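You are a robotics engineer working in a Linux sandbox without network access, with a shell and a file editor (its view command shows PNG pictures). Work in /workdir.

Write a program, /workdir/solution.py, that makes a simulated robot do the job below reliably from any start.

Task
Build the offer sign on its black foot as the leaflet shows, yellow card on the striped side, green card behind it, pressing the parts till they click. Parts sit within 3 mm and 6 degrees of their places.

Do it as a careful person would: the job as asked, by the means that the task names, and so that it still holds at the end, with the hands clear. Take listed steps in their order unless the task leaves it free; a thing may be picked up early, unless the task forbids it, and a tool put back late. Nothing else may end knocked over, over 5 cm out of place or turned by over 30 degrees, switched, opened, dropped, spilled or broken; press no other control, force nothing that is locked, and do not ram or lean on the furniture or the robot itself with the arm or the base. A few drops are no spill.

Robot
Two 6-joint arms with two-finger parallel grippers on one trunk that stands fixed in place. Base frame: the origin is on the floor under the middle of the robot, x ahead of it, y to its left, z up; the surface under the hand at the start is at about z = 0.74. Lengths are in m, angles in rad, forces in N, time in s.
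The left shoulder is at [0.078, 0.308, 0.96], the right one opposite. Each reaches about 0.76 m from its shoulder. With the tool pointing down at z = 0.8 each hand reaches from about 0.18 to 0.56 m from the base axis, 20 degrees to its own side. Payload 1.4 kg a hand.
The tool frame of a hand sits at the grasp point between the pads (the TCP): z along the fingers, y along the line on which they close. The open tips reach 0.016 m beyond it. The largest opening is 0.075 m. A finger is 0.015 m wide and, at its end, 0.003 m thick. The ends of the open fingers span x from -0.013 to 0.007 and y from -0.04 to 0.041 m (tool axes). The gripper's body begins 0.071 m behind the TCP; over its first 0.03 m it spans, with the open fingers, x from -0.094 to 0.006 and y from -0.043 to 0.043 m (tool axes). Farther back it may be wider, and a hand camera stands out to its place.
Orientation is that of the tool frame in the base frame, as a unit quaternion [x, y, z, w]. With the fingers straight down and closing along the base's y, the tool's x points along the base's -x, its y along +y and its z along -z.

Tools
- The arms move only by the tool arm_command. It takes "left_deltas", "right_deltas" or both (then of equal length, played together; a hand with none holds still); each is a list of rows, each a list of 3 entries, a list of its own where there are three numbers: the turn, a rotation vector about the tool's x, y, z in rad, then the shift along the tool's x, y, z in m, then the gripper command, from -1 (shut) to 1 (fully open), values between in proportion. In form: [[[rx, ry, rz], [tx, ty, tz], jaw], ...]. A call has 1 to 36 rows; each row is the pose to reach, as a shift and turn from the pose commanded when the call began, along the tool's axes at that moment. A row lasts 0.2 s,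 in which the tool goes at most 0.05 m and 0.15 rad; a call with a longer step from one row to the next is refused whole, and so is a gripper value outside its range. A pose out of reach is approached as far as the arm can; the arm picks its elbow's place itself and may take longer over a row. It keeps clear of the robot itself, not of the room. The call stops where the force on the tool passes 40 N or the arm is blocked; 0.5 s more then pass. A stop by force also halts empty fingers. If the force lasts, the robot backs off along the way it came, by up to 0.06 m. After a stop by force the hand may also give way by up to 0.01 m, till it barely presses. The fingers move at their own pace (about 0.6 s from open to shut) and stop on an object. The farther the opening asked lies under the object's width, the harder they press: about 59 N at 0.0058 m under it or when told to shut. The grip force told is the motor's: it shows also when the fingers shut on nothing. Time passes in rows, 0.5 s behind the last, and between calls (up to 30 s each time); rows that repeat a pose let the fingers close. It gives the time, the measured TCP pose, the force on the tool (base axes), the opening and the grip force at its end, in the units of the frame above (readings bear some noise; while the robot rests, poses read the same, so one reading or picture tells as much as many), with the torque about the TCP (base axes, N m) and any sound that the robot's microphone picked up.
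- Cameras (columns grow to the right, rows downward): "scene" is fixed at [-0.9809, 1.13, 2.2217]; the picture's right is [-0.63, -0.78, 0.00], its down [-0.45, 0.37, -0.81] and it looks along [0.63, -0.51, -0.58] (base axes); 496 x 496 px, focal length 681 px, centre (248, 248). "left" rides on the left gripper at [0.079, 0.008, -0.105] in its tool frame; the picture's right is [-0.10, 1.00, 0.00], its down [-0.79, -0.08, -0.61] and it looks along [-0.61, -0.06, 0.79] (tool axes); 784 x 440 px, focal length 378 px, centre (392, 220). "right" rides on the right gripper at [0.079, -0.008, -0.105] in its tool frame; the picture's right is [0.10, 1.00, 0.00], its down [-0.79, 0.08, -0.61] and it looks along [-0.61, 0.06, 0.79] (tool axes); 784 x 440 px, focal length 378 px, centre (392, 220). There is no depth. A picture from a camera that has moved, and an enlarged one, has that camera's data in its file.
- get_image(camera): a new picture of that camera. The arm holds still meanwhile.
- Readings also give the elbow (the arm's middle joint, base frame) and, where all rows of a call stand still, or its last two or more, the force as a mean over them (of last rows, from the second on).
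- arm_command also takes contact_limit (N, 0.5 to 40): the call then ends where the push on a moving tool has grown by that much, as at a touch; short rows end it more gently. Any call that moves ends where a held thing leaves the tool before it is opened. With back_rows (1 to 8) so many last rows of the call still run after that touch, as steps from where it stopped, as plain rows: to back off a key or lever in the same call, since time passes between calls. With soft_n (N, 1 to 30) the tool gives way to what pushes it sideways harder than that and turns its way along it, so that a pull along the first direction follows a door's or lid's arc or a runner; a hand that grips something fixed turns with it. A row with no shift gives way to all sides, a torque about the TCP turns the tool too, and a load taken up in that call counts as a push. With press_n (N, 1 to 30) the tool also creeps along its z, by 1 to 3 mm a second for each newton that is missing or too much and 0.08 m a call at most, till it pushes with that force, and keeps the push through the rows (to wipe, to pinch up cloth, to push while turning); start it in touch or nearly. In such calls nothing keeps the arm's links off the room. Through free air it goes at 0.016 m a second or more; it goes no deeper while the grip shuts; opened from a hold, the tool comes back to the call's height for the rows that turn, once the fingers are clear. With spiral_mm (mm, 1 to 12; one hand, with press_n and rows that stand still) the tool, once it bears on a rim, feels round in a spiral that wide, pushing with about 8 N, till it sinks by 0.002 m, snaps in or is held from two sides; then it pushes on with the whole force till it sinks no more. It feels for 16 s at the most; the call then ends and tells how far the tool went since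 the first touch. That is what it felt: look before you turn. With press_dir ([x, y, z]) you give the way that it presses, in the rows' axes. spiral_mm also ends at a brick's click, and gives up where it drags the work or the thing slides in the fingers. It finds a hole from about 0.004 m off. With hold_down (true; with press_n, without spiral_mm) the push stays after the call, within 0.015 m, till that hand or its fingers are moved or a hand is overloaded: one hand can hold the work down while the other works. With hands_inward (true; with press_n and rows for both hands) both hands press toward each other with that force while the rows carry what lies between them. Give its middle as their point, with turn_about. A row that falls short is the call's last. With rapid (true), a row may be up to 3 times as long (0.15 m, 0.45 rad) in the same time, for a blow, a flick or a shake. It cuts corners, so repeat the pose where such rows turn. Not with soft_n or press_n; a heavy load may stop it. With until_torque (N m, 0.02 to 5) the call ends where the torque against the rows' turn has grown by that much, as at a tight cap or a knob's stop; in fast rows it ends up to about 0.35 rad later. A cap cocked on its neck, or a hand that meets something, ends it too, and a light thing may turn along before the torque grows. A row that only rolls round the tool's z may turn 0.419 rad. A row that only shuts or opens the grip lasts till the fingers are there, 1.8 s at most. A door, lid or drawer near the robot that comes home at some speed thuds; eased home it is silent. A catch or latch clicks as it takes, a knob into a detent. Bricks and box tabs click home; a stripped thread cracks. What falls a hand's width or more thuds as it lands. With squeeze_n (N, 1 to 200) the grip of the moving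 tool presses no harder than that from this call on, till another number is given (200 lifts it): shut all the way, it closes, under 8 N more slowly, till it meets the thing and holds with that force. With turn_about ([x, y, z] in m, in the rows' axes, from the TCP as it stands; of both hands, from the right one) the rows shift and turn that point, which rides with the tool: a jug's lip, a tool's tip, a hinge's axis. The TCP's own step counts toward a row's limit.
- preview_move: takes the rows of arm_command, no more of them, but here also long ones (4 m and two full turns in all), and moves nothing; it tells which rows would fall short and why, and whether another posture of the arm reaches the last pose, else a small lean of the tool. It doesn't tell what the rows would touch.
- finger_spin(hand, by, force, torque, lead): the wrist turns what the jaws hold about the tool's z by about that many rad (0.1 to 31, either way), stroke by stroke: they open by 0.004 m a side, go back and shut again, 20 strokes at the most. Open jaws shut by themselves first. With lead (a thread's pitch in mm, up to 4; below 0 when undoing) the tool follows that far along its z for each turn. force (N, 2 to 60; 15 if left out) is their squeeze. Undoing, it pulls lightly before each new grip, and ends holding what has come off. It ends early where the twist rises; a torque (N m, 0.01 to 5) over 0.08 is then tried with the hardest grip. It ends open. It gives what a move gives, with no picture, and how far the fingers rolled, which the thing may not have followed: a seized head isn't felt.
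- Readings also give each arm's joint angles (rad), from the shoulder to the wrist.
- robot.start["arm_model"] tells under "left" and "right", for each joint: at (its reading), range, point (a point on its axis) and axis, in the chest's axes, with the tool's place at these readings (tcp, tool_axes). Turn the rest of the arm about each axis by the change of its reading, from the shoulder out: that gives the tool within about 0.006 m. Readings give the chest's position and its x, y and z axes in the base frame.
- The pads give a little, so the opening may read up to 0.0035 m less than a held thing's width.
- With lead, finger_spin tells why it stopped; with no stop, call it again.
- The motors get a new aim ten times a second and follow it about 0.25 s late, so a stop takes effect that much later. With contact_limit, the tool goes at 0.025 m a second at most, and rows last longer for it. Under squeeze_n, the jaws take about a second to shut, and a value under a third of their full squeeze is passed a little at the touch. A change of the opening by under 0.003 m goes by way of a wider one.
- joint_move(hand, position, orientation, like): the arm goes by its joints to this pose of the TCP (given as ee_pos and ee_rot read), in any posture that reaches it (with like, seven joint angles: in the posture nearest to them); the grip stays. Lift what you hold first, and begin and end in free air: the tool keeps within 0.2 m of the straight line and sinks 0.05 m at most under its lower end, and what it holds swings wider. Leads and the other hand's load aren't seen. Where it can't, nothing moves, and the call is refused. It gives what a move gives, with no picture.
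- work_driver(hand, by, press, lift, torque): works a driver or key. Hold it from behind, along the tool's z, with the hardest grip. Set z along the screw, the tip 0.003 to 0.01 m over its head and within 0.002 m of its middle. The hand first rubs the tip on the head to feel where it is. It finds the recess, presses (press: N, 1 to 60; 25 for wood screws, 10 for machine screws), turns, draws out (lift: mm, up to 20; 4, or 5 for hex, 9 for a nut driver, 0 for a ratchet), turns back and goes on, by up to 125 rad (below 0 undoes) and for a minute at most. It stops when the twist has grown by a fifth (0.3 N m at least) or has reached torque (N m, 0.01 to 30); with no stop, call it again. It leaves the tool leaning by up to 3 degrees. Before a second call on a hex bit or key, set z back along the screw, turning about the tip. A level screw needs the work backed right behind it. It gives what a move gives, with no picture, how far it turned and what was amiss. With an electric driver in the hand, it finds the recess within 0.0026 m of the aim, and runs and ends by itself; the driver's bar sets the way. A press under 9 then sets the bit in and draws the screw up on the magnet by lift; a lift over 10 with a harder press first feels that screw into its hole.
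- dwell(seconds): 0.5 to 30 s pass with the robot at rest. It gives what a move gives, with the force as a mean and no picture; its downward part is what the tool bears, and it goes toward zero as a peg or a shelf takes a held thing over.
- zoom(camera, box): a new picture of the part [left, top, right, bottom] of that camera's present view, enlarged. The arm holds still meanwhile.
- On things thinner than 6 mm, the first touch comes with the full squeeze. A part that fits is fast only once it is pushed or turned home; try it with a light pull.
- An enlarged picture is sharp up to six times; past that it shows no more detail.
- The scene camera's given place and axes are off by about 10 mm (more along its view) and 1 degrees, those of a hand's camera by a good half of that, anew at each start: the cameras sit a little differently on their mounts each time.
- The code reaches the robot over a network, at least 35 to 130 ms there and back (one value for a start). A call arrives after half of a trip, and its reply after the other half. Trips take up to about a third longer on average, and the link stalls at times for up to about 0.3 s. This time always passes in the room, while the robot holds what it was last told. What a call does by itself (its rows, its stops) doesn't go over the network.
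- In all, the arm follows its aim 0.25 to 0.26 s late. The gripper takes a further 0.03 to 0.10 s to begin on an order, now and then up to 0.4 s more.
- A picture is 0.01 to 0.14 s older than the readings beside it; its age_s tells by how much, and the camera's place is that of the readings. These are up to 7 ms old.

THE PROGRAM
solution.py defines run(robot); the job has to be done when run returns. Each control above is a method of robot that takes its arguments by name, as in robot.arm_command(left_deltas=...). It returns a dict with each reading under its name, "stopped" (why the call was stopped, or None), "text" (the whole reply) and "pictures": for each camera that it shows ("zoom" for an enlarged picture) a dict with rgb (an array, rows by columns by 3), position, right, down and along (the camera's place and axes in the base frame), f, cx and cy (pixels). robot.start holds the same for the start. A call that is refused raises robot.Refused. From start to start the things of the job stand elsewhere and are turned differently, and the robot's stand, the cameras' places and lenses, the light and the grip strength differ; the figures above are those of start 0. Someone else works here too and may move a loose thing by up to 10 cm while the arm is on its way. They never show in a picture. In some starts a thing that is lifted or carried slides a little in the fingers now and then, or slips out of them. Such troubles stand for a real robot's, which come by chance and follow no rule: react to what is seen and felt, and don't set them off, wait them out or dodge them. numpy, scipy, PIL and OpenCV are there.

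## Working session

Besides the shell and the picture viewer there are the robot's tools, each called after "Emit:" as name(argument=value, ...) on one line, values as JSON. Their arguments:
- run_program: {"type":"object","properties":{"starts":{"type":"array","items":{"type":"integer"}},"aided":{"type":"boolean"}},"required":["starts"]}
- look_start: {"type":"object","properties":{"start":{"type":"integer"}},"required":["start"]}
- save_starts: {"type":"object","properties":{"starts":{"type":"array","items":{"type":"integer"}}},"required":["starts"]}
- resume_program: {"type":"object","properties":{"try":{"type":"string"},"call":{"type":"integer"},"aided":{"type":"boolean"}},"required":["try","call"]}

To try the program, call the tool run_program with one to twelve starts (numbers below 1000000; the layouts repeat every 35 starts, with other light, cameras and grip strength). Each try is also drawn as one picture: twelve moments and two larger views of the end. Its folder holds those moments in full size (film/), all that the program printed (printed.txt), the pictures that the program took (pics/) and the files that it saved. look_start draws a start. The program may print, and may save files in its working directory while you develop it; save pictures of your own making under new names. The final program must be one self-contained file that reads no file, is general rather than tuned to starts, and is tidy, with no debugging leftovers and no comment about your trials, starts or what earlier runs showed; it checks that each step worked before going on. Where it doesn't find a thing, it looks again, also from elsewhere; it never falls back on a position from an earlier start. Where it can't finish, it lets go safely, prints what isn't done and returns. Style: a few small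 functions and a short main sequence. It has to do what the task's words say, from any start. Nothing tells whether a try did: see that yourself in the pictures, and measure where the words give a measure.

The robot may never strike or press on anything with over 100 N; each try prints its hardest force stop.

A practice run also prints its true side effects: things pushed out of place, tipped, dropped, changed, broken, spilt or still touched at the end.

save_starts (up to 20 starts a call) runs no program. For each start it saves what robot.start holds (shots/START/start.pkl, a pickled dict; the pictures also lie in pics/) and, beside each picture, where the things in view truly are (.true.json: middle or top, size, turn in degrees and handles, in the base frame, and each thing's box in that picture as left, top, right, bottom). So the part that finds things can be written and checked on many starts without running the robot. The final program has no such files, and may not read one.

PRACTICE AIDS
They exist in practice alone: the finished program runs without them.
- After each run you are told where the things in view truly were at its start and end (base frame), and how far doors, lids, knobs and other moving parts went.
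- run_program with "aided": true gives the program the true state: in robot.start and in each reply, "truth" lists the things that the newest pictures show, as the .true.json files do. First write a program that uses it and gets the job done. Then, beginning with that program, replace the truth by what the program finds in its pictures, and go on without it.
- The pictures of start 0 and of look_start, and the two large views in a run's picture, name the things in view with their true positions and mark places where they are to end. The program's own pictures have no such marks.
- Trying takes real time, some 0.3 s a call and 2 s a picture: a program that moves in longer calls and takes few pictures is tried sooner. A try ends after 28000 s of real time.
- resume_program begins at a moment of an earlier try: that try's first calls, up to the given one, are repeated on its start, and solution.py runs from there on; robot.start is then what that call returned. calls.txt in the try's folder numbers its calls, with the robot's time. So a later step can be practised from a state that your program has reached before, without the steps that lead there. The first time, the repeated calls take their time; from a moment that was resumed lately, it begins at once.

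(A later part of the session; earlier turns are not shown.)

```bash
cd /workdir; cat src/f_rig.py src/g_find.py
```

```text
# ---------------------------------------------------------------- arms and cameras

OPEN = 0.075
GOOD_FIT = 0.52
HOME = {side: solve_arm(side, pointing((0.28, s * 0.34, 1.01), -s * 30 * DEG, 15 * DEG)) for side, s in zip(SIDES, (1, -1))}


def tool_reading(reply, side):
    return pose(reply[side + '_ee_pos'], Rotation.from_quat(reply[side + '_ee_rot']).as_rotvec())


def merit(fits):
    return np.average([fit.score for fit in fits], weights=[fit.share + 0.01 for fit in fits])


class Rig:
    """The robot's arms and hand cameras, and what they have found out."""

    def __init__(self, robot):
        self.robot, self.world, self.clicked = robot, World(), False
        self.room = [(TABLE_TOP, np.eye(4)), (TRUNK, np.eye(4))]
        self.note(robot.start)
        self.aim, self.jaw = dict(self.world.joints), dict.fromkeys(SIDES, OPEN)
        self.weight = dict.fromkeys(SIDES, 0.0)
        self.lens, self.mount, self.views, self.tried = {}, {}, [], []
        for side in SIDES:
            data = robot.start['pictures'][side]
            self.lens[side], self.mount[side] = Picture(side, data), inv(tool_reading(robot.start, side)) @ camera_pose(data)
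            self.world.put(side + ' camera', side, self.mount[side], spread(4, 4, 7, 0.6, 0.6, 0.6))
            self.world.put('fingers', side, np.eye(4), spread(0.2, 0.2, 0.2, 0.1, 0.1, 0.1))
            self.measure([self.lens[side]], 'fingers')
        self.world.forget('fingers')

    def note(self, reply):
        for side in SIDES:
            self.world.read(side, solve_arm(side, tool_reading(reply, side)), reply[side + '_gripper_width'])
        self.clicked |= any(sound in reply['text'] for sound in ('click', 'snap'))
        return reply

    def drive(self, side, path, pace=0.04, hold=0):
        """Plays a path of commanded joint angles, at most pace a row."""
        rows = []
        for a, b in zip([self.aim[side]] + path, path):
            poses = [links(side, q)[-1] for q in np.linspace(a, b, 9)]
            length, angle = 8 * np.max([gap(*pair) for pair in zip(poses, poses[1:])], 0)
            rows += list(np.linspace(a, b, int(1.05 * max(length / pace, angle / 0.13)) + 2)[1:])
        rows += rows[-1:] * hold
        for k in range(0, len(rows), 36):
            back, jaw = inv(links(side, self.aim[side])[-1]), float(2 * self.jaw[side] / OPEN - 1)
            twists = [to_twist(back @ links(side, q)[-1]).tolist() for q in rows[k:k + 36]]
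            self.world.stir(side, rows[k:k + 36])
            reply = self.note(self.robot.arm_command(**{side + '_deltas': [[x[3:], x[:3], jaw] for x in twists]}))
            self.aim[side] = rows[k:k + 36][-1]
            if reply['stopped'] or 'out of reach' in reply['text']:
                self.aim[side] = self.world.joints[side]
                raise Trouble(f'the {side} arm was stopped: {reply["stopped"] or "out of reach"}')

    def pushing(self, side, q, force, point=None):
        """The command under which the soft arm stays at q while its tool pushes upward with this force."""
        frames = links(side, q)
        return q + joint_torques(frames, force * UP, frames[-1, :3, 3] if point is None else point) / STIFFNESS

    def joints_for(self, side, T):
        q = self.world.joints_for(side, T)
        if room(q) < -0.03:
            raise Trouble(f'the {side} arm cannot reach there')
        return self.pushing(side, q.clip(JOINT_LOW, JOINT_HIGH), self.weight[side])

    def glide(self, side, goal, pace=0.015):
        """Moves the tool along a straight line."""
        start = self.world.where(side)
        step = to_twist(inv(start) @ goal)
        shares = np.linspace(0, 1, int(norm(step[:3]) / 0.03) + 2)[1:]
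        self.drive(side, [self.joints_for(side, start @ from_twist(step * s)) for s in shares], pace, hold=1)

    def settle(self, name, goal, within):
        """Corrects the command until the hand, or the part in it, is at the goal in spite of the joints' friction."""
        world, side = self.world, self.world.carrier(name)
        for k in range(9):
            now = world.where(name)
            q = world.joints_for(side, goal @ inv(now) @ world.where(side))
            miss = now[:3, 3] - goal[:3, 3]
            log('    settle', (miss / MM).round(2), round(gap(now, goal)[1] / DEG, 2))  #D
            if max(norm(miss * (1, 1, 0.35)), 0.06 * gap(now, goal)[1]) < within * (1 + k / 8):
                break
            self.drive(side, [(self.aim[side] + 0.7 * (q - world.joints[side])).clip(JOINT_LOW, JOINT_HIGH)], 0.01)

    def grip(self, side, width):
        if width != self.jaw[side]:
            self.jaw[side] = width
            self.drive(side, [self.aim[side]], hold=3)

    def held(self, side):
        return next((name for name in PARTS if self.world.base.get(name) == side), None)

    def travel(self, side, goal, pace=0.04):
        """Goes to these joint angles along a path that keeps clear of all that is known."""
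        if abs(goal - self.world.joints[side]).max() > 0.02:
            path = find_path(self.world, self.room, side, goal)
            self.drive(side, [self.pushing(side, q, self.weight[side]) for q in path], pace, hold=1)

    def shoot(self, side, points=None):
        """A picture from that hand, enlarged round these points if there are any."""
        lens = self.lens[side]
        at = np.array([(0, 0), lens.size]) if points is None else lens.pixels(apply(inv(self.world.where(side + ' camera')), points)).clip(0, lens.size)
        half = lens.size / 2 * np.clip(((np.ptp(at, axis=0) + 14) / lens.size).max(), 1 / 6, 1)
        middle = ((at.min(0) + at.max(0)) / 2).clip(half, lens.size - half)
        if half[0] < 0.42 * lens.size[0]:
            data = self.robot.zoom(camera=side, box=[round(v) for v in np.r_[middle - half, middle + half]])['pictures']['zoom']
        else:
            data = self.robot.get_image(camera=side)['pictures'][side]
        self.world.read(side, solve_arm(side, camera_pose(data) @ inv(self.mount[side])), self.world.width[side])
        return Picture(side, data)

    def screens(self, side, name):
        """What may hide the thing from that hand's camera, in the camera's frame and with a margin."""
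        if name == 'fingers':
            return []
        world = self.world
        groups = ((placed(world.scene(name)), 0.0), (world.arm(side)[:3] + world.arm(OTHER[side]) + self.room[1:2], 1.2 * MM))
        back = inv(world.where(side + ' camera'))
        return [([(shape, back @ T) for shape, T in bodies], grow) for bodies, grow in groups]

    def fit(self, picture, name):
        T, doubt, _ = self.world.between(picture.side + ' camera', name)
        return locate(picture, SHAPES[name], T, doubt, self.screens(picture.side, name))

    def absorb(self, pictures, name):
        """Fits a thing to each picture in turn and learns from the fits that are good."""
        fits = []
        for picture in pictures:
            if fit := self.fit(picture, name):
                show(self, picture, name, fit)  #D
                fit.good = fit.quality > GOOD_FIT and fit.surprise < 35
                fits.append(fit)
                if fit.good:
                    self.world.learn(picture.side + ' camera', name, fit)
        return fits

    def measure(self, pictures, name, slack=None):
        """True if the pictures show the thing, False if they do not, None if it would be out of their view.

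        With slack it may have shifted by about that much.
        """
        state, before = vars(self.world), copy.deepcopy(vars(self.world))
        fits = self.absorb(pictures, name)
        if slack is not None and any(fit.share > 0.3 and (fit.quality < GOOD_FIT + 0.08 or fit.surprise > 16) for fit in fits):
            unshifted = dict(state)
            state.update(before)
            self.world.loosen(name, slack)
            wide = self.absorb([fit.outline.picture for fit in sorted(fits, key=lambda fit: -fit.share)], name)
            if any(fit.share > 0.3 and fit.quality > GOOD_FIT + 0.08 for fit in wide) and merit(wide) > merit(fits) + 0.06:
                log('  shifted', name)  #D
                fits = wide
            else:
                state.update(unshifted)
        return any(fit.good for fit in fits) if fits else None


# ---------------------------------------------------------------- finding things

# Bounds on log(red/green), log(green/blue) and log(green), all against the table's.
COLOURS = {'yellow': ((-0.3, 0.5, -0.4), (0.08, 9, 9)), 'white': ((-0.33, -0.4, 0.03), (-0.1, -0.13, 9)), 'red': ((0.5, -0.5, -9), (9, 0.2, 9)),
           'orange': ((0.22, 0.3, -9), (9, 9, 9)), 'green': ((-9, 0.15, -0.8), (-0.35, 9, 9)), 'table': ((-0.12, -0.15, -0.8), (0.12, 0.2, 0.35))}
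# By which patch a thing is spotted: its colour, its middle (mm) and its usual area as seen (square mm).
BEACONS = {'foot': ('yellow', (0, -32, 12), 450), 'arrow': ('red', (18, 0, 12), 1000), 'star': ('orange', (0, 0, 30), 1100),
           'block': ('green', (0, -58, 42), 1500), 'rail': ('white', (0, 0, 10), 2000), 'stem': ('white', (0, 0, 83), 200)}
# Where the hands look from: x, y to the hand's own side, z, yaw inward and tilt.
LOOKOUTS = ((0.27, 0.14, 1.04, 10, 12), (0.23, 0.15, 1.0, 12, -3), (0.31, 0.14, 1.09, 8, 24), (0.3, 0.33, 1.05, 30, 15),
            (0.38, 0.13, 1.03, -5, 15), (0.3, 0.3, 1.03, -10, 8), (0.42, 0.28, 1.03, 50, 15), (0.25, 0.3, 1.0, 30, -3))
ON_TABLE = spread(1, 1, 0.3, 0.1, 0.1, 1)


def colour_masks(picture):
    level = np.log(picture.rgb + 4)
    hue = np.dstack([level[..., 0] - level[..., 1], level[..., 1] - level[..., 2], level[..., 1]])
    brown = hue[((hue[..., :2] > (0.06, 0.1)) & (hue[..., :2] < (0.45, 0.6))).all(2) & (hue[..., 2] > 3.5)]
    if len(brown) > 500:
        hue -= np.median(brown[brown[:, 2] > np.percentile(brown[:, 2], 75) - 0.35], 0)
    return {name: ((hue > low) & (hue < high)).all(2) for name, (low, high) in COLOURS.items()}


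def patches(rig, picture, masks, name):
    """Where patches of the thing's colour and size lie, likeliest first."""
    colour, middle, usual = BEACONS[name]
    camera, known = rig.world.where(picture.side + ' camera'), placed(rig.world.scene(name))
    mask = cv2.morphologyEx(masks[colour].astype(np.uint8), cv2.MORPH_CLOSE, np.ones((3, 3)))
    _, _, stats, centres = cv2.connectedComponentsWithStats(mask)
    found = []
    for count, ray in zip(stats[1:, 4], picture.rays(centres[1:]) @ camera[:3, :3].T):
        depth = (TABLE + middle[2] * MM - camera[2, 3]) / min(ray[2], -0.01)
        place, odd = camera[:3, 3] + depth * ray, abs(np.log(count * (depth / picture.f / MM) ** 2 / usual))
        if odd < 1.7 and 0.14 < place[0] < 0.8 and abs(place[1]) < 0.5 and not hidden(place[None], camera[:3, 3], known, 1 * MM)[0]:
            found.append((odd, place))
    return [place for _, place in sorted(found, key=lambda item: item[0])[:8]]


def recognise(rig, picture, name, starts, slack):
    """The best fit of the thing near any of these poses, and the pose that it began from."""
    world, camera, ranked, fits = rig.world, picture.side + ' camera', [], []
    screens = rig.screens(picture.side, name)
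    for T in starts:
        world.put(name, None, T, slack)
        seen, doubt, _ = world.between(camera, name)
        outline = Outline(picture, SHAPES[name], seen, screens)
        if outline.count > 20 and outline.share > 0.5:
            ranked.append((guesses(picture, outline, seen, doubt, most=3)[0][0], T))
    for _, T in sorted(ranked, key=lambda item: -item[0])[:5]:
        world.put(name, None, T, slack)
        fits.append((rig.fit(picture, name), T))
    world.forget(name)
    return max([(fit, T) for fit, T in fits if fit and fit.share > 0.6], key=lambda item: item[0].score, default=(None, None))


def spot(rig, picture, masks, name, last):
    """Tries the patches of the thing's colour, and round its last pose; the best are checked in enlarged pictures."""
    world, side, middle = rig.world, picture.side, np.array(BEACONS[name][1]) * MM
    slack, tried = spread(12, 12, 0.3, 0.1, 0.1, 10), []
    yaws = np.arange(0, 360 / (len(PARTS[name].turns) if name in PARTS else 1), 15) * DEG
    groups = [[yawed(yaw, place) @ pose(-middle) for yaw in yaws] for place in patches(rig, picture, masks, name)]
    if last is not None:
        steps = np.arange(-2, 3)
        groups.append([pose((0.045 * x, 0.045 * y, 0)) @ last @ yawed(15 * DEG * turn) for x, y, turn in itertools.product(steps, steps, steps)])
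    for starts in groups:
        fit, T = recognise(rig, picture, name, starts, slack)
        log('  patch', name, starts[0][:3, 3].round(3), fit and (round(fit.quality, 2), round(fit.share, 2)))  #D
        if fit and fit.quality > GOOD_FIT - 0.05:
            tried.append((fit.score, [start for start in starts if gap(start, T)[0] < 0.08], world.where(side + ' camera') @ fit.T))
    for _, starts, T in sorted(tried, key=lambda item: -item[0])[:3]:
        close = rig.shoot(side, apply(T, (SHAPES[name].corners - SHAPES[name].centre) * 1.3 + SHAPES[name].centre))
        fit, T = recognise(rig, close, name, starts, slack)
        log('  close', name, fit and (round(fit.quality, 2), round(fit.share, 2)))  #D
        if fit and fit.quality > GOOD_FIT + 0.06:
            found = world.where(side + ' camera') @ fit.T
            world.put(name, None, yawed(np.arctan2(found[1, 0], found[0, 0]), (*found[:2, 3], TABLE)), spread(30, 30, 0.3, 0.1, 0.1, 15))
            if rig.measure([close], name):
                return
            world.forget(name)


def find(rig, names, at_least=1):
    """Looks from one lookout after the other until these things are found on the table."""
    world = rig.world
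    last = world.where('block') if 'block' in world.base else None
    for name in names:
        world.forget(name)
    for k, (x, y, z, yaw, tilt) in enumerate(LOOKOUTS):
        for side, s in (('right', -1), ('left', 1)):
            if k >= at_least and all(name in world.base for name in names):
                return
            rig.travel(side, solve_arm(side, pointing((x, s * y, z), -s * yaw * DEG, tilt * DEG)))
            picture = rig.shoot(side)
            masks = colour_masks(picture)
            rig.views.append((picture, masks['table'], world.joints[side]))
            for name in BEACONS:
                if name in world.scene() and (fit := rig.fit(picture, name)) and fit.share > 0.7:
                    rig.measure([picture], name)
            for name in names:
                if name not in world.base:
                    spot(rig, picture, masks, name, last if name == 'block' else None)
    missing = [name for name in names if name not in world.base]
    if missing:
        raise Trouble('could not find the ' + ' and the '.join(missing))


def open_table(rig, points):
    """Which of these points were seen to be bare table, or lie behind a known thing."""
    world, bare = rig.world, np.zeros(len(points), bool)
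    for picture, mask, q in rig.views:
        camera = world.true_links(picture.side, q)[-1] @ world.local[picture.side + ' camera']
        at = picture.pixels(apply(inv(camera), points))
        x, y = np.round(at).astype(int).clip(0, picture.size - 1).T
        bare |= picture.inside(at) & (mask[y, x] | hidden(points, camera[:3, 3], placed(world.scene()), 4 * MM))
    return bare
```

```bash
cd /workdir; cat src/h_plan.py src/i_job.py
```

```text
# ---------------------------------------------------------------- planning

JAW_ROOM = 0.022


def find_path(world, fixtures, side, goal):
    """Joint angles to pass on the way to the goal. Near its ends the path may come as close to things as they do."""
    start, scene = world.joints[side], world.scene()
    load = {name: inv(world.where(side)) @ scene.pop(name) for name in list(scene) if world.carrier(name) == side}
    obstacles = placed(scene) + world.arm(OTHER[side]) + fixtures

    def probe(q):
        bodies = world.arm(side, q)
        tool = bodies[2][1]
        return clearance(bodies + placed({name: tool @ T for name, T in load.items()}), obstacles), tool
    ends = [probe(start), probe(goal)]

    def shortfall(path):
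        worst = 0.0
        for a, b in zip([start] + path, path):
            for q in np.linspace(a, b, int(abs(b - a) @ (30, 30, 20, 16, 14, 7)) + 3)[1:]:
                free, tool = probe(q)
                worst = max(worst, min([0.02] + [least - 0.002 + 0.2 * gap(tool, end)[0] for least, end in ends]) - free)
                if worst > best[0]:
                    return worst
        return worst

    def lifted(height):
        return [world.joints_for(side, raised(T, max(0.0, height - T[2, 3]))).clip(JOINT_LOW + 0.05, JOINT_HIGH - 0.05) for _, T in ends]
    random, best = np.random.default_rng(0), (0.006, None)
    heights = np.arange(min(T[2, 3] for _, T in ends) + 0.03, 1.16, 0.03)
    paths = [[]] + [lifted(z) for z in heights] + [[a, HOME[side], b] for a, b in map(lifted, heights[::2])]
    for _ in range(150):
        a, b = lifted(random.uniform(0.8, 1.15))
        paths.append([a, ((a + b) / 2 + random.normal(0, 0.3, 6)).clip(JOINT_LOW + 0.1, JOINT_HIGH - 0.1), b])
    for k, path in enumerate(paths):
        worst = shortfall(path + [goal])
        if worst <= best[0]:
            best = (worst, path + [goal])
        if worst <= 0:
            break
    log('  path', side, k, len(paths), round(best[0] / MM, 1))  #D
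    if best[1] is None:
        raise Trouble(f'no free way for the {side} arm')
    return best[1]


def posture_cost(world, side, tools, lift):
    """How awkward these tool poses are for the arm, there and lifted; infinite out of reach."""
    cost = ((np.arctan2(-tools[..., 2, 0], -tools[..., 2, 2]) - 25 * DEG) / (35 * DEG)) ** 2 + 40 * tools[..., 2, 1] ** 2
    for T in (tools, raised(tools, lift)):
        q = world.joints_for(side, T)
        cost = cost + np.where(room(q) > 0.04, 2 * np.exp(-room(q).clip(0) / 0.15) + (q[..., 4] / (55 * DEG)) ** 2, np.inf)
    return cost


def crowding_cost(rig, side, tool, width, bodies):
    """How near the arm comes to things with its tool there; infinite if it touches."""
    world = rig.world
    arm = world.arm(side, world.joints_for(side, tool), width)
    fingers, rest = clearance(arm[:2], bodies), clearance(arm[2:], bodies + rig.room)
    if min(fingers, rest, clearance(arm[:2], rig.room) + 0.5 * MM) < 0.8 * MM:
        return np.inf
    guarded = [world.arm(side, world.joints_for(side, raised(tool, z)), OPEN, as_read=True) for z in (0, 0.04) if tool[0, 3] < 0.33]
    trunk = min([clearance(arm[:3], rig.room[1:2]) for arm in guarded], default=0.03) - 0.005
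    return 4 * np.exp(-fingers / 0.003) + 4 * np.exp(-rest / 0.006) + 4 * np.exp(-trunk / 0.005) if trunk > 0 else np.inf


def pick_costs(rig, scene, name, side):
    """The cost of each of the part's grips where it lies now."""
    part = PARTS[name]
    tools = scene[name] @ part.grips
    costs = part.costs + posture_cost(rig.world, side, tools, 0.03)
    for grasp in rig.tried:
        if (grasp.name, grasp.side) == (name, side):
            costs += 1.5 * (np.sum(part.grips[:, :3, :3] * grasp.grip[:3, :3], (1, 2)) > 2.96)
    for k in np.flatnonzero(costs < 30):
        costs[k] += crowding_cost(rig, side, tools[k], min(OPEN, part.widths[k] + JAW_ROOM), placed(scene))
    return np.where(costs < 30, costs, np.inf)


def place_costs(rig, name, side, goals, lift):
    """The cost of each symmetric turn and grip at these goals, by reach alone."""
    return posture_cost(rig.world, side, (goals[..., None, :, :] @ PARTS[name].turns)[..., None, :, :] @ PARTS[name].grips, lift)


class Grasp:
    """The cheapest way to take a part from where it lies to a goal: a hand, a grip and a symmetric turn."""

    def __init__(self, rig, scene, name, goal, lift, picks=None):
        part, self.name, self.goal, self.cost = PARTS[name], name, goal, np.inf
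        bodies = placed(scene | {name: goal})
        for side in SIDES:
            costs = (picks[side] if picks else pick_costs(rig, scene, name, side)) + place_costs(rig, name, side, goal, lift)
            for turn, k in zip(*np.unravel_index(np.argsort(costs, None), costs.shape)):
                if costs[turn, k] >= self.cost:
                    break
                cost = costs[turn, k] + crowding_cost(rig, side, raised(goal, part.short) @ part.turns[turn] @ part.grips[k], part.widths[k] + 0.012, bodies)
                if cost < self.cost:
                    self.cost, self.side, self.turn, self.grip, self.width = cost, side, part.turns[turn], part.grips[k], part.widths[k]


def seat_on(foot, name):
    part = PARTS[name]
    return foot if name == 'foot' else seat_on(foot, part.mate) @ part.seat


def free_spots(rig, scene, name):
    """Upright poses on the bare table with room round the part, and how crowded each is."""
    shape, others = SHAPES[name], placed({other: T for other, T in scene.items() if other != name})
    x, y = np.mgrid[0.15:0.7:0.005, -0.45:0.45:0.005]
    cells = np.stack([x, y, np.full_like(x, TABLE)], -1)
    points = cells.reshape(-1, 3)
    bare = cv2.medianBlur(open_table(rig, points).reshape(x.shape).astype(np.uint8), 5)
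    free = cv2.distanceTransform(np.pad(bare, 1), cv2.DIST_L2, 3)[1:-1, 1:-1] * 0.005 + 0.01
    for other, T in others:
        hull = cv2.convexHull(np.round((apply(T, other.corners)[:, 1::-1] - cells[0, 0, 1::-1]) / 0.005).astype(np.int32))
        free = np.minimum(free, cv2.distanceTransform(cv2.fillConvexPoly(np.ones_like(bare), hull, 0), cv2.DIST_L2, 3) * 0.005)
    spots = np.array([yawed(yaw * DEG, cell) for cell in cells[20:80:3, 30:150:3].reshape(-1, 3) for yaw in range(0, 360, 15)])
    (x0, y0, _), (x1, y1, _) = shape.corners.min(0), shape.corners.max(0)
    cover = np.array([(a, b, 0, 1) for a in np.linspace(x0, x1, 7) for b in np.linspace(y0, y1, 5)])
    at = np.round(((spots @ cover.T)[:, :2] - cells[0, 0, :2, None]) / 0.005).astype(int)
    least = free[at[:, 0].clip(0, x.shape[0] - 1), at[:, 1].clip(0, x.shape[1] - 1)].min(1)
    return spots[least > 0.022], 8 * np.exp(-least[least > 0.022] / 0.02)


def plan_foot(rig):
    """A move of the foot to where all parts are easiest to set, or None if it may as well stay."""
    scene = rig.world.scene()
    picks = {name: {side: pick_costs(rig, scene, name, side) for side in SIDES} for name in PARTS}
    spots, costs = free_spots(rig, scene, 'foot')
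    costs += 8 * norm(spots[:, :2, 3] - scene['foot'][:2, 3]) + 15 * norm(spots[:, :2, 3] - (0.4, 0))
    shortlist = np.argsort(costs)[:1200]
    spots, costs = spots[shortlist], costs[shortlist]
    rough = costs.copy()
    for name, part in PARTS.items():
        by_hand = [(picks[name][side] + place_costs(rig, name, side, seat_on(spots, name), part.clear + 0.015)).min((1, 2)) for side in SIDES]
        rough += np.minimum(np.min(by_hand, 0), 200 if name == 'foot' else 25)

    def building_cost(foot):
        now, total = scene | {'foot': foot}, 0.0
        for name in STEPS:
            total += min(Grasp(rig, now, name, seat_on(foot, name), PARTS[name].clear + 0.015).cost, 25 if name in BEACONS else 60)
            now[name] = seat_on(foot, name)
            if name == 'frame':
                total += min(Grasp(rig, now, name, now[name], 0.03).cost, 60)
        return total
    best = (building_cost(scene['foot']) + 15 * norm(scene['foot'][:2, 3] - (0.4, 0)) - 3, None)
    log('  foot stays', round(best[0], 1))  #D
    for _ in range(min(6, len(spots))):
        k = np.argmin(rough)
        move = Grasp(rig, scene, 'foot', spots[k], 0.03, picks['foot'])
        total = costs[k] + move.cost + building_cost(spots[k])
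        log('  foot to', spots[k][:2, 3].round(3), round(np.arctan2(spots[k][1, 0], spots[k][0, 0]) / DEG), round(rough[k], 1), round(total, 1))  #D
        best = min(best, (total, move), key=lambda item: item[0])
        rough[(norm(spots[:, :3, 3] - spots[k, :3, 3]) < 0.04) & (spots[:, :3, 0] @ spots[k, :3, 0] > 0.9)] = np.inf
    return best[1]


def plan_stopover(rig, name, seat):
    """A move of the part to a place on the table from which it can be taken to its seat."""
    scene, part = rig.world.scene(), PARTS[name]
    picks = {side: pick_costs(rig, scene, name, side) for side in SIDES}
    spots, costs = free_spots(rig, scene, name)
    shortlist = np.argsort(costs + 15 * norm(spots[:, :2, 3] - scene[name][:2, 3]))[:3000:3]
    spots, costs = spots[shortlist], costs[shortlist]
    there = {side: place_costs(rig, name, side, spots, 0.03) for side in SIDES}
    costs += np.min([(picks[side] + there[side]).min((1, 2)) for side in SIDES], 0)
    costs += np.min([(part.costs + there[side] + place_costs(rig, name, side, seat, part.clear + 0.015).min(0)).min((1, 2)) for side in SIDES], 0)
    for k in np.argsort(costs)[:20]:
        move = Grasp(rig, scene, name, spots[k], 0.03, picks)
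        if move.cost + Grasp(rig, scene | {name: spots[k]}, name, seat, part.clear + 0.015).cost < np.inf:
            return move
    raise Trouble(f'no way to take hold of the {name}')


def plan_watch(rig, side, points, avoid):
    """Joint angles from which that hand's camera sees these points well, across the directions to avoid."""
    world, target = rig.world, points.mean(0)
    mount, scene = world.local[side + ' camera'], placed(world.scene())
    others = world.arm(OTHER[side])
    views = []
    for yaw, dip, off, distance in itertools.product(range(-180, 180, 12), (18, 27, 36), (21, 42), (0.27, 0.32, 0.38, 0.45)):
        T = pointing((0, 0, 0), yaw * DEG, (90 - dip - off) * DEG)
        sight = apply(T, (-np.sin(off * DEG), 0, np.cos(off * DEG)))
        T[:3, 3] = target - distance * sight - apply(T, mount[:3, 3])
        cost = 8 * distance + abs(dip - 24) / 20 + sum(4 * (unit(sight[:2]) @ unit(way[:2])) ** 2 for way in avoid)
        views.append((cost, T))
    costs, tools = (np.array(column) for column in zip(*views))
    q = world.joints_for(side, tools)
    costs += np.where(room(q) > 0.08, 0.4 * norm(q - HOME[side]), np.inf)
    best = (np.inf, HOME[side])
    for k in np.argsort(costs):
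        if costs[k] >= best[0]:
            break
        arm = world.arm(side, q[k], OPEN)
        if clearance(arm, others, 0.05) > 0.045 and clearance(arm, scene + rig.room) > 0.028:
            eye = arm[-1][1][:3, 3]
            covered = hidden(points + 0.015 * unit(eye - points), eye, arm[:3] + others + scene, 1 * MM).mean()
            best = min(best, (costs[k] + 8 * covered, q[k]), key=lambda item: item[0])
    return best[1]


# ---------------------------------------------------------------- looking

IN_HAND = spread(1.5, 0.3, 1.5, 0.5, 2, 0.5)
SLIDE = spread(6, 0.5, 6, 1, 10, 1)
PUSHED = spread(15, 15, 0.3, 0.1, 0.1, 10)
SEATED = spread(0.5, 0.5, 1, 0.8, 0.8, 1.5)
ASKEW = spread(1.5, 1.5, 5, 3, 3, 4)
FOOT_WEIGHT = 8.5


def corners(world, names, margin=0.008):
    points = np.vstack([apply(world.where(name), SHAPES[name].corners) for name in names])
    return np.vstack([points + margin * UP, points - margin * UP])


def look(rig, sides, names, framed=None):
    """Measures these things, each after what it rests on, in one picture from each of these hands."""
    world, seen = rig.world, {}
    pictures = [rig.shoot(side, corners(world, framed or names)) for side in sides]
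    for name in [thing for name in names for thing in world.stack(name)]:
        if name not in seen:
            base = world.base[name]
            seen[name] = rig.measure(pictures, name, SLIDE if base in SIDES else PUSHED if base is None else ASKEW)
    return seen


def survey(rig):
    world = rig.world
    for name, (place, doubt) in ON_BLOCK.items():
        world.put(name, 'block', pose(place), doubt)
    find(rig, list(BEACONS), at_least=2)
    look(rig, SIDES, list(ON_BLOCK), list(ON_BLOCK) + ['block'])
    rig.room.append((LEAFLET, pose((corners(world, world.scene())[:, 0].max() + 0.02, 0, 0))))


# ---------------------------------------------------------------- taking and moving

def highest(rig, side, tool, height):
    """The tool pose raised by this height, or by as much of it as the arm reaches."""
    while height > 0.01 and room(rig.world.joints_for(side, raised(tool, height))) < 0.02:
        height -= 0.005
    return raised(tool, height)


def rise(rig, side, height, pace=0.015):
    rig.glide(side, highest(rig, side, rig.world.where(side), height), pace)


def close_on(rig, grasp):
    """Closes the hand on the part, looking at it on the way down."""
    world, side, name = rig.world, grasp.side, grasp.name
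    planned = world.where(name)
    rig.travel(OTHER[side], HOME[OTHER[side]])
    rig.grip(side, min(OPEN, grasp.width + JAW_ROOM))
    rig.travel(side, world.joints_for(side, highest(rig, side, planned @ grasp.grip, 0.055)))
    for height in (0.022, 0.0, 0.0):
        seen = look(rig, [side], [name], world.stack(name)[-2:])
        distance, angle = gap(planned, world.where(name))
        if not any(seen.values()) or distance > 0.015 or angle > 12 * DEG:
            raise Trouble(f'the {name} is not where it was')
        tool = raised(world.where(name) @ grasp.grip, height)
        if gap(world.where(side), tool)[0] > 4 * MM:
            rig.glide(side, tool, 0.008)
        rig.settle(side, tool, 2 * MM if height else 0.8 * MM)
    rig.tried.append(grasp)
    rig.grip(side, 0.0)
    log('gripped', name, world.width[side])  #D
    if not -0.004 < world.width[side] - grasp.width < 0.002:
        raise Trouble(f'the fingers missed the {name}')
    world.put(name, side, inv(tool) @ world.where(name) @ inv(grasp.turn), IN_HAND)


def take(rig, grasp, lift=0.03):
    close_on(rig, grasp)
    rig.weight[grasp.side] = FOOT_WEIGHT if grasp.name == 'foot' else 0.0
    rise(rig, grasp.side, lift, 0.008)
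    rig.clicked = False
    look(rig, SIDES, [grasp.name])


def let_go(rig, name, base, local, doubt):
    world, side = rig.world, rig.world.carrier(name)
    rig.weight[side] = 0.0
    rig.drive(side, [world.joints[side]], hold=1)
    rig.grip(side, min(OPEN, world.width[side] + 0.016))
    world.put(name, base, local, doubt)
    rise(rig, side, 0.045, 0.01)


def put_down(rig, name, goal):
    """Sets the held part on the table."""
    world, side = rig.world, rig.world.carrier(name)
    rig.travel(side, world.joints_for(side, raised(goal, 0.02) @ inv(world.local[name])), 0.02)
    look(rig, [side], [name])
    tool = goal @ inv(world.local[name])
    rig.glide(side, raised(tool, 0.004), 0.008)
    rig.settle(side, raised(tool, 0.004), 1.5 * MM)
    rig.glide(side, raised(tool, -0.004), 0.002)
    let_go(rig, name, None, goal, 3 * ON_TABLE)
    if not look(rig, [side], [name])[name]:
        raise Trouble(f'the {name} does not stand where it was put')


def shift(rig, move):
    take(rig, move, 0.02)
    put_down(rig, move.name, move.goal)


# ---------------------------------------------------------------- setting a part

def seat_of(world, name, height=0.0):
    return world.where(PARTS[name].mate) @ raised(PARTS[name].seat, height)


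def offset(world, name):
    """The part's twist away from its seat."""
    return to_twist(inv(seat_of(world, name)) @ world.where(name))


def over_seat(world, name, height):
    """The tool pose that holds the part at this height over its seat."""
    return seat_of(world, name, height) @ inv(world.local[name])


def watch(rig, name):
    """Both cameras measure the part and its mate."""
    mate = PARTS[name].mate
    seen = look(rig, SIDES, [mate, name])
    log('  off', name, (offset(rig.world, name) / spread(1, 1, 1, 1, 1, 1)).round(2),  #D
        (np.sqrt(np.diag(rig.world.between(PARTS[name].mate, name)[1])) / spread(1, 1, 1, 1, 1, 1)).round(2))  #D
    for thing in (mate, name):
        if not seen[thing]:
            raise Trouble(f'the {thing} is not seen where it should be')


def bring(rig, name):
    """Holds the part over its place, and posts the other hand's camera to watch."""
    world, part, side = rig.world, PARTS[name], rig.world.carrier(name)
    rig.travel(side, world.joints_for(side, over_seat(world, name, part.clear + 0.014)), 0.03)
    points = np.vstack([apply(world.where(thing), SHAPES[thing].dots[::3]) for thing in (name, part.mate)])
    points = points[abs(points[:, 2] - world.where(name)[2, 3] + 0.007) < 0.04]
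    rig.grip(OTHER[side], OPEN)
    rig.travel(OTHER[side], plan_watch(rig, OTHER[side], points, [world.where(side + ' camera')[:3, 3] - points.mean(0)]))
    world.loosen(name, 0.5 * IN_HAND)
    watch(rig, name)
    rig.glide(side, over_seat(world, name, part.clear + 0.008), 0.005)
    rig.settle(name, seat_of(world, name, part.clear + 0.008), 1 * MM)


def line_up(rig, name):
    """Holds the part just over the opening, as both cameras see it."""
    world, part = rig.world, PARTS[name]
    for _ in range(5):
        rig.settle(name, seat_of(world, name, part.entry + 0.003), 0.5 * MM)
        watch(rig, name)
        off = offset(world, name)
        if norm(off[:2]) + part.span * abs(off[5]) < 1.1 * MM and norm(off[3:5]) < 1 * DEG:
            break


def sink(rig, name, height, trim, pace):
    """Aims the held part at this height over its seat; gives the height that it gets to."""
    world, side = rig.world, rig.world.carrier(name)
    rig.drive(side, [rig.joints_for(side, over_seat(world, name, height)) + trim], pace, hold=1)
    log('  sink', round(height / MM, 1), (offset(world, name) / spread(1, 1, 1, 1, 1, 1)).round(2), np.round(LAST[side + '_contact_force'], 1))  #D
    return offset(world, name)[2]


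def enter(rig, name):
    """Lowers the part lightly into the opening; where it lands on the rim, it tries again, more and more widely."""
    world, part, side = rig.world, PARTS[name], rig.world.carrier(name)
    rig.glide(side, over_seat(world, name, part.entry + 0.003), 0.003)
    for k in range(27):
        if k % 3 == 0:
            line_up(rig, name)
        else:
            rig.settle(name, seat_of(world, name, part.entry + 0.003), 0.6 * MM)
        aside = pose(0.05 * MM * k * np.array([np.cos(2.4 * k), np.sin(2.4 * k), 0]))
        trim = 0.4 * (rig.aim[side] - world.joints[side]) + solve_arm(side, aside @ world.where(side)) - solve_arm(side, world.where(side))
        if sink(rig, name, part.entry - 0.007, trim, 0.6 * MM) < part.entry - 0.0028:
            return trim
        rig.glide(side, over_seat(world, name, part.entry + 0.004), 0.003)
        world.loosen(name, 0.15 * IN_HAND)
    raise Trouble(f'the {name} would not go in')


def slide_down(rig, name, trim):
    part = PARTS[name]
    for height in np.linspace(part.entry - 0.007, part.short, int((part.entry - part.short) / 0.009) + 1)[1:]:
        if sink(rig, name, height, trim, 0.003) > height + 0.011:
            raise Trouble(f'the {name} jams')


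def press(rig, name):
    """Pushes the held part straight down, harder and harder till it clicks; one without a catch only lightly."""
    world, side, part = rig.world, rig.world.carrier(name), PARTS[name]
    q = rig.joints_for(side, over_seat(world, name, part.short))
    for force in (5, 9, 14, 20) if part.snaps else () if part.short else (4,):
        if part.snaps and rig.clicked:
            break
        rig.drive(side, [rig.pushing(side, q, -force, world.where(name)[:3, 3])], 0.003, hold=2)
        log('  press', force, (offset(world, name) / spread(1, 1, 1, 1, 1, 1)).round(2), LAST[side + '_mean force'], rig.clicked)  #D
    rig.drive(side, [q], 0.01)


def is_seated(world, name, high=0.002):
    off = offset(world, name)
    return world.base[name] == PARTS[name].mate and norm(off[:2]) < 0.0025 and abs(off[2]) < high and norm(off[3:]) < 5 * DEG


# ---------------------------------------------------------------- the job

def best_grasp(rig, name, lift):
    grasp = Grasp(rig, rig.world.scene(), name, seat_of(rig.world, name), lift)
    if grasp.cost == np.inf:
        raise Trouble(f'no way to take hold of the {name}')
    log('STEP', name, round(grasp.cost, 1), grasp.side, grasp.grip[:3, 3], round(np.arctan2(-grasp.grip[2, 0], -grasp.grip[2, 2]) / DEG))  #D
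    return grasp


def fetch(rig, name):
    """Takes the part in a grip with which it can be set, if need be after standing it somewhere else."""
    world, lift = rig.world, PARTS[name].clear + 0.015
    if world.base[name] is None and Grasp(rig, world.scene(), name, seat_of(world, name), lift).cost == np.inf:
        shift(rig, plan_stopover(rig, name, seat_of(world, name)))
    take(rig, best_grasp(rig, name, lift), max(0.03, lift - offset(world, name)[2]) if world.base[name] == PARTS[name].mate else 0.03)


def back_off(rig):
    """Draws both hands up and away; a hand that holds a part keeps it."""
    world = rig.world
    for side in SIDES:
        name = rig.held(side)
        if name and world.width[side] < 0.15 * rig.tried[-1].width:
            world.forget(name)
            name, rig.weight[side] = None, 0.0
        if not name and not rig.jaw[side]:
            rig.grip(side, min(OPEN, world.width[side] + 0.016))
        if clearance(world.arm(side), placed(world.scene(name))) < 0.02 or name in STEPS:
            inserted = name in STEPS and norm(offset(world, name)[:2]) < 0.01
            rise(rig, side, max(0.02, PARTS[name].clear + 0.02 - offset(world, name)[2]) if inserted else 0.045, 0.006)


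def persist(rig, step, name):
    """Does a step; after a mishap it backs off, finds the things anew and tries again."""
    world = rig.world
    for left in range(5, -1, -1):
        try:
            return step(rig, name)
        except Trouble as trouble:
            log('TROUBLE', name, trouble)  #D
            if not left:
                raise
        back_off(rig)
        roots = {world.stack(thing)[0] for thing in (name, 'foot')}
        find(rig, [root for root in BEACONS if root in roots and not world.carrier(root)])


def place_foot(rig, name):
    if rig.world.carrier(name):
        put_down(rig, name, rig.tried[-1].goal)
    elif move := plan_foot(rig):
        shift(rig, move)


def add_part(rig, name):
    world, part = rig.world, PARTS[name]
    if is_seated(world, name, high=0.006):
        close_on(rig, best_grasp(rig, name, 0.03))
    else:
        if not world.carrier(name):
            fetch(rig, name)
        bring(rig, name)
        slide_down(rig, name, enter(rig, name))
    press(rig, name)
    let_go(rig, name, part.mate, part.seat, SEATED)
    watch(rig, name)
    log('SET', name, rig.clicked)  #D
    if not is_seated(world, name) or part.snaps and not rig.clicked:
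        raise Trouble(f'the {name} is not home')


def run(robot):
    rig = Rig(robot)
    survey(rig)
    persist(rig, place_foot, 'foot')
    for name in STEPS:
        persist(rig, add_part, name)
    for side in SIDES:
        rig.travel(side, HOME[side])
```

```bash
cd /workdir; cat dev/tail.py dev/build.py dev/sum.py dev/replay.py dev/ed.py; cat dev/pt.sh dev/plantest.py; ls dev; ls runs/024_start3
```

```text
# ---- development only
import pickle, time, traceback
np.set_printoptions(precision=3, suppress=True, linewidth=200)
CALLS, LINES, LAST, SHOWN = [], [], {}, []
def log(*a):
    LINES.append(f'[{len(CALLS)}] ' + ' '.join(str(x) for x in a))
def show(rig, picture, name, fit):
    log('    fit', picture.side[0], f'f{picture.f:.0f}', name, fit and f'q{fit.quality:.2f} sh{fit.share:.2f} n{fit.outline.count} su{fit.surprise:.0f}')
    if 'KEEP' in globals() and fit: SHOWN.append((len(CALLS), picture, name, fit.outline.pixels, fit.quality))
class Tap:
    def __init__(s, robot):
        s.r, s.start, s.Refused = robot, robot.start, robot.Refused
    def __getattr__(s, name):
        def call(**k):
            r = getattr(s.r, name)(**k)
            LAST.update(r)
            CALLS.append((name, k, {a: ({c: {x: y for x, y in p.items() if x != 'rgb'} for c, p in b.items()} if a == 'pictures' else b) for a, b in r.items()}))
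            extra = [l for l in r['text'].split('\n') if not l.startswith(('time_s', 'left_', 'right_', 'chest', 'left joints', 'right joints'))]
            if name == 'arm_command' and (extra or r['stopped']): log('TEXT', r['stopped'], extra)
            return r
        return call
real_run = run
def run(robot):
    t0 = time.process_time()
    try:
        real_run(Tap(robot))
    except Exception:
        log(traceback.format_exc()); print('CRASH', traceback.format_exc()[-300:])
    log('cpu', round(time.process_time() - t0))
    if 'KEEP' not in globals():
        open('log.txt', 'w').write('\n'.join(LINES) + '\n')
        pickle.dump((robot.start, CALLS), open('calls.pkl', 'wb'))
import glob,sys
s=''.join(open(f).read() for f in sorted(glob.glob('/workdir/src/[a-y]_*.py')))
if 'final' in sys.argv: s=''.join(l for l in s.splitlines(True) if not l.rstrip().endswith('#D'))
else: s+=open('/workdir/dev/tail.py').read()
open('/workdir/solution.py','w').write(s);compile(s,'s','exec');print(s.count('\n'),'lines')
"""sum.py N: short account of the last N runs"""
import sys,glob,re,os
runs=[a for a in sys.argv[1:] if not a.isdigit()] or sorted(glob.glob('/workdir/runs/*'),key=os.path.getmtime)[-int(sys.argv[1]):]
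for d in sorted(runs):
    out=[];pecks=0;lines=open(d+'/log.txt').read().split('\n');first=None
    for l in lines:
        m=re.match(r'\[(\d+)\] +(.*)',l)
        if not m:
            if 'Error' in l or 'Trouble:' in l: out.append('!!'+l[:110])
            continue
        c,t=m[1],m[2]
        if t.startswith('STEP'):
            w=re.match(r'STEP (.*?) ([\d.]+) (\w)\w+ \[(.*)\] (-?\d+)',t);out.append(f'| {w[1][:5]}@{c} {w[2]}{w[3]}{w[5]}');pecks=0;first=None
        elif t.startswith('sink'):
            h=t.split()[1];first=first or h;pecks+=h==first
        elif t.startswith('SET'): out.append(f'x{pecks}')
        elif t.startswith('press') and float(t.split()[1])>5: out.append('P'+t.split()[1])
        elif t.startswith('shifted'): out.append(f'~{t[8:13]}@{c}')
        elif t.startswith(('TROUBLE','NOTE')): out.append(f'\n   <{c} {t[:130]}>')
        elif t.startswith('TEXT') and "['heard: snap']" not in t: out.append(f'\n   <{c} {t[5:150]}>')
        elif t.startswith('gripped foot'): out.append('footmove')
        elif t.startswith('path') and float(t.split()[-1])>0: out.append(f'tight{t.split()[-1]}@{c}')
        elif t.startswith('cpu'): out.append(f'| {c} calls cpu {t[4:]}')
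    print(os.path.basename(d),' '.join(out))
"""replay.py run [call ...]: replays a run's replies through its own solution.py (or NEW=1: the current one) and draws the fits at these calls"""
import sys,os,pickle,glob,numpy as np,cv2
from PIL import Image
run_dir=sys.argv[1];G={'KEEP':1,'__name__':'x'}
exec(compile(open('/workdir/solution.py' if os.environ.get('NEW') else run_dir+'/solution.py').read(),'solution.py','exec'),G)
start,calls=pickle.load(open(run_dir+'/calls.pkl','rb'));want=[int(a) for a in sys.argv[2:]]
files=iter([f for f in sorted(glob.glob(run_dir+'/pics/*.png'),key=lambda f:int(os.path.basename(f).split('_')[0])) if not os.path.basename(f).startswith('000')])
class End(BaseException):pass
class R:
    Refused=KeyError
    def __init__(s):s.start=start;s.k=0
    def __getattr__(s,name):
        def call(**k):
            if s.k>=len(calls) or (want and s.k>=max(want)):raise End
            n,a,r=calls[s.k];s.k+=1
            if (n=='arm_command')!=(name=='arm_command'):print('diverged at',s.k,n,name);raise End
            r=dict(r);r['pictures']={c:dict(p,rgb=np.array(Image.open(next(files)).convert('RGB'))) for c,p in r['pictures'].items()}
            if n!=name: r['pictures']={'zoom' if name=='zoom' else k['camera']:list(r['pictures'].values())[0]}
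            return r
        return call
class Keep(G['Rig']):
    def __init__(s,r):G['RIG']=s;super().__init__(r)
G['Rig']=Keep
try:G['run'](R())
except End:pass
open('/tmp/replay.txt','w').write('\n'.join(G['LINES'])+'\n')
I=[]
for c in want:
    S=[s for s in G['SHOWN'] if s[0]==c]
    if not S:continue
    im=(255*(S[0][1].rgb/255)**.7).astype(np.uint8).copy()
    for _,_,n,px,q in S:
        for p in px:cv2.circle(im,tuple(np.round(p*16).astype(int)),10,(0,255,255) if q>.52 else (255,0,255),-1,cv2.LINE_AA,4)
    im=np.ascontiguousarray(im[::-1,::-1]);cv2.putText(im,f'{c} '+' '.join(f'{s[2][:5]} {s[4]:.2f}' for s in S),(4,14),0,.45,(255,255,0));I.append(im)
if I:
    I+=[I[0]*0]*(len(I)%2);Image.fromarray(np.vstack([np.hstack(I[k:k+2]) for k in range(0,len(I),2)])).save('/workdir/dev/v.png')
def sub(p,*pairs):
    p='/workdir/'+p;s=open(p).read()
    for a,b in zip(pairs[::2],pairs[1::2]):
        assert s.count(a)==1,(p,s.count(a),a)
        s=s.replace(a,b)
    open(p,'w').write(s)
def cut(p,a,b,new):
    p='/workdir/'+p;s=open(p).read();i=s.index(a);j=s.index(b,i) if b else len(s)
    open(p,'w').write(s[:i]+new+s[j:])
export OMP_NUM_THREADS=1 OPENBLAS_NUM_THREADS=1; (python3 dev/plantest.py $(seq 0 17) > /tmp/a.txt 2>&1 &  python3 dev/plantest.py $(seq 18 34) > /tmp/b.txt 2>&1; wait); cat /tmp/a.txt /tmp/b.txt
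exec(open('dev/lib.py').read())
import json
log=lambda *a:None
show=log
def open_table(rig,p): return (p[:,0]>rig.edge)&(p[:,1]<rig.left)
class Fake:pass
def mkrig(s):
    T={}
    for f in [f'shots/{s}/pics/000_{c}.true.json' for c in('scene','left','right')]:
        for t in json.load(open(f))['things']:
            if t['name'] in NAMES:T[NAMES[t['name']]]=truth_pose(t)
    r=Fake();r.start=pickle.load(open(f'shots/{s}/start.pkl','rb'));rig=Rig(r)
    if 'block' not in T:T['block']=T['frame']@pose((0,-.05,-.024))
    if 'rail' not in T:T['rail']=yawed(1.57,(.22,.05,.74))
    for n,t in T.items():rig.world.put(n,None,t,ON_TABLE)
    C=np.vstack([apply(t,SHAPES[n].corners) for n,t in T.items()]);rig.edge=C[:,0].min()-.03;rig.left=C[:,1].max()+.03
    rig.room.append((LEAFLET,pose((C[:,0].max()+.02,0,0))))
    return rig
if __name__=='__main__':
  for s in map(int,sys.argv[1:]) if sys.argv[1:] else range(35):
    rig=mkrig(s);t0=time.time();m=plan_foot(rig);W=rig.world;t1=time.time()-t0;o=f'{s} {t1:.0f}s '
    if m: o+=f'{m.side[0]}{m.cost:.0f} {norm(m.goal[:2,3]-W.where("foot")[:2,3]):.2f}->{m.goal[0,3]:.2f},{m.goal[1,3]:.2f},{np.arctan2(m.goal[1,0],m.goal[0,0])/DEG:.0f} ';W.local['foot']=m.goal
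    else:o+='stay '
    for n in STEPS:
        seat=seat_on(W.where('foot'),n);g=Grasp(rig,W.scene(),n,seat,PARTS[n].clear+.015)
        if g.cost==np.inf:
            try:m=plan_stopover(rig,n,seat);W.local[n]=m.goal;g=Grasp(rig,W.scene(),n,seat,PARTS[n].clear+.015);o+='*'
            except Trouble:o+=n+' FAIL ';continue
        o+=f'{n[:3]}:{g.side[0]}{np.arctan2(-g.grip[2,0],-g.grip[2,2])/DEG:.0f}'+(f'@{g.grip[0,3]*1e3:.0f}' if g.grip[0,3] else '')+f'({g.cost:.0f}) ';W.local[n]=seat
    print(o,flush=True)
b0.pkl
b1.pkl
b2.py
base.py
build.py
bundle.py
dims.py
ed.py
exp1.py
fing.py
kerr.py
kerr2.py
kin.py
layouts.png
layouts.py
lib.py
mk.sh
models.py
mont.py
o.txt
old
plantest.py
pt.sh
rect.py
replay.py
show.py
stat.pkl
stiff.py
sum.py
t1.py
t2.py
t3.py
t4.py
t5.py
t6.py
tail.py
v.png
calls.pkl
calls.txt
film
film.png
log.txt
pics
printed.txt
solution.py
```

View /workdir/start0/pics/000_scene.png

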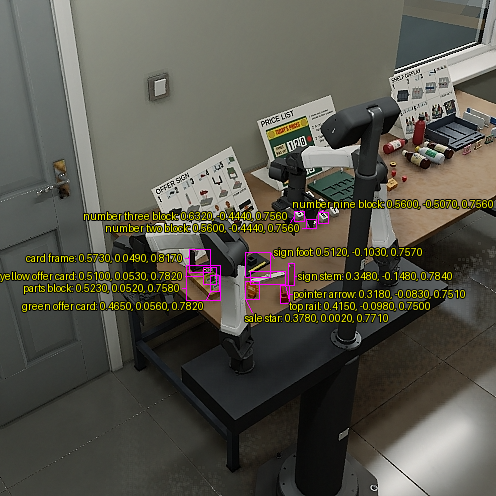

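```bash
cd /workdir; grep -n "" runs/024_start3/log.txt | awk -F'[][]' '$2>=138 && $2<=190' | cut -d: -f2- | cut -c1-150
```

```text
[139]   path right 5 165 0.0
[141]     fit r f584 block q0.78 sh0.13 n123 su4
[141]     fit r f584 green card q0.69 sh0.29 n149 su1
[142]     settle [-0.08  0.79  2.81] 0.2
[143]     fit r f540 block q0.78 sh0.14 n131 su4
[143]     fit r f540 green card q0.66 sh0.36 n176 su10
[144]     settle [-0.24  0.6   4.04] 0.55
[145]     settle [-0.67 -0.19 -0.32] 0.29
[146]     fit r f527 block q0.77 sh0.15 n146 su3
[146]     fit r f527 green card q0.56 sh0.47 n224 su3
[146]     fit r f527 green card q0.66 sh0.48 n226 su6
[146]   shifted green card
[146]     settle [-0.37 -1.28 -0.31] 2.92
[147]     settle [-0.88  1.33 -0.11] 0.72
[148]     settle [0.21 0.8  0.07] 0.21
[149] gripped green card 0.0011
[152]     fit l f1682 green card q0.78 sh0.10 n36 su0
[152]     fit r f634 green card q0.65 sh0.43 n245 su15
[152]   path right 7 166 0.0
[153]   path left 0 157 0.0
[156]     fit l f678 frame q0.24 sh0.82 n473 su1
[156]     fit r f636 frame q0.50 sh0.18 n150 su0
[156]     fit l f678 frame q0.71 sh0.64 n482 su61
[156]     fit r f636 frame q0.50 sh0.18 n147 su0
[156]   shifted frame
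[156]     fit l f678 green card q0.41 sh0.93 n247 su16
[156]     fit r f636 green card q0.68 sh0.43 n248 su14
[156]     fit l f678 green card q0.73 sh1.00 n265 su11
[156]     fit r f636 green card q0.52 sh0.35 n220 su5
[156]   shifted green card
[156]   off green card [-10.2    3.06  77.9    1.06   2.99   0.17] [5.65 5.63 5.19 3.03 3.02 4.01]
[156] TROUBLE green card the frame is not seen where it should be
[157]   path right 0 156 0.0
[159]     fit r f378 star q0.67 sh1.00 n81 su1
[159]     fit r f378 block q0.72 sh0.79 n104 su2
[159]     fit r f378 rail q0.74 sh1.00 n90 su1
[159]   patch foot [ 0.469 -0.164  0.74 ] (np.float64(0.71), 0.86)
[159]   patch foot [ 0.708 -0.285  0.74 ] (np.float64(0.44), 0.89)
[160]   close foot (np.float64(0.72), 0.86)
[160]     fit r f1076 foot q0.71 sh0.89 n413 su0
[160]   path left 0 157 0.0
[162]     fit l f378 foot q0.73 sh0.78 n101 su0
[162]     fit l f378 star q0.72 sh0.85 n72 su0
[162]     fit l f378 block q0.70 sh0.97 n124 su1
[162]   path right 1 156 0.0
[163]   path left 0 157 0.0
[166]     fit l f685 frame q0.71 sh0.75 n565 su10
[166]     fit r f766 frame q0.44 sh0.06 n62 su2
[166]     fit l f685 green card q0.78 sh0.95 n251 su41
[166]     fit r f766 green card q0.52 sh0.37 n267 su2
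[166]     fit l f685 green card q0.78 sh0.95 n251 su3
[166]     fit r f766 green card q0.63 sh0.42 n289 su5
[166]   shifted green card
[166]   off green card [  5.87  -1.53 111.01   0.79  -2.19  -0.2 ] [0.38 0.68 0.25 0.39 0.23 0.41]
[167]     settle [-0.57 -1.34  1.01] 0.17
[168]     settle [-0.43 -0.09  0.66] 0.12
[169]     settle [-0.69  0.08 -1.61] 0.4
[170]     settle [-0.68  0.08 -1.61] 0.4
[171]     settle [ 0.21 -0.16 -0.19] 0.38
[173]     fit l f773 frame q0.27 sh0.71 n497 su15
[173]     fit r f675 frame q0.47 sh0.22 n209 su7
[173]     fit l f773 frame q0.66 sh0.79 n635 su34
[173]     fit r f675 frame q0.53 sh0.25 n234 su8
[173]   shifted frame
[173]     fit l f773 green card q0.37 sh0.92 n311 su36
[173]     fit r f675 green card q0.64 sh0.41 n253 su1
[173]     fit l f773 green card q0.76 sh0.91 n272 su5
[173]     fit r f675 green card q0.60 sh0.45 n270 su0
[173]   shifted green card
[173]   off green card [ 0.19 -1.07 76.92 -1.35 -0.57  0.7 ] [0.3  0.51 1.07 0.36 0.23 0.41]
[173]     settle [-0.1  -1.08 -0.07] 1.62
[174]     settle [-1.58  0.73  0.58] 1.03
[175]     settle [-0.02 -0.13  0.19] 0.2
[177]     fit l f736 frame q0.65 sh0.85 n652 su3
[177]     fit r f615 frame q0.57 sh0.23 n185 su13
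[177]     fit l f736 green card q0.74 sh0.93 n297 su2
[177]     fit r f615 green card q0.58 sh0.45 n245 su1
[177]     fit l f736 green card q0.74 sh0.93 n297 su0
[177]     fit r f615 green card q0.59 sh0.45 n245 su2
[177]   off green card [ 0.65 -0.15 76.4   0.17  0.03  0.08] [0.23 0.33 0.22 0.22 0.17 0.31]
[178]   sink 67.0 [ 0.26  0.43 67.51  0.4  -0.03 -0.05] [-0.7 -0.1  0.1]
[179]   sink 58.6 [ 0.37  0.58 58.59  0.3   0.12 -0.11] [2.  0.8 0.6]
[180]   sink 50.2 [-0.03  0.75 49.71  0.31  0.24 -0.13] [ 0.8 -0.3  0.8]
[181]   sink 41.9 [ 0.12  0.4  41.09  0.18  0.23 -0.09] [ 0.6 -0.4  1.1]
[182]   sink 33.5 [ 0.38  0.57 34.62  0.1  -0.03 -0.14] [-2.8 -1.2 -1.1]
[183]   sink 25.1 [ 0.33  0.63 26.42  0.11 -0.03 -0.13] [0.7 0.4 0.8]
[184]   sink 16.8 [ 0.39  0.58 18.09  0.15 -0.13 -0.23] [-0.4  0.8  0.3]
[185]   sink 8.4 [ 0.46  0.76 10.77  0.21 -0.24  0.07] [ 1.  -0.6  0. ]
[186]   sink 0.0 [ 0.34  0.34  3.15  0.13 -0.25 -0.03] [0.8 0.3 0.6]
[187]   press 4 [-1.08  0.69 -0.55  0.18  0.12  0.09] [-0.03, 0.35, 3.47] False
```

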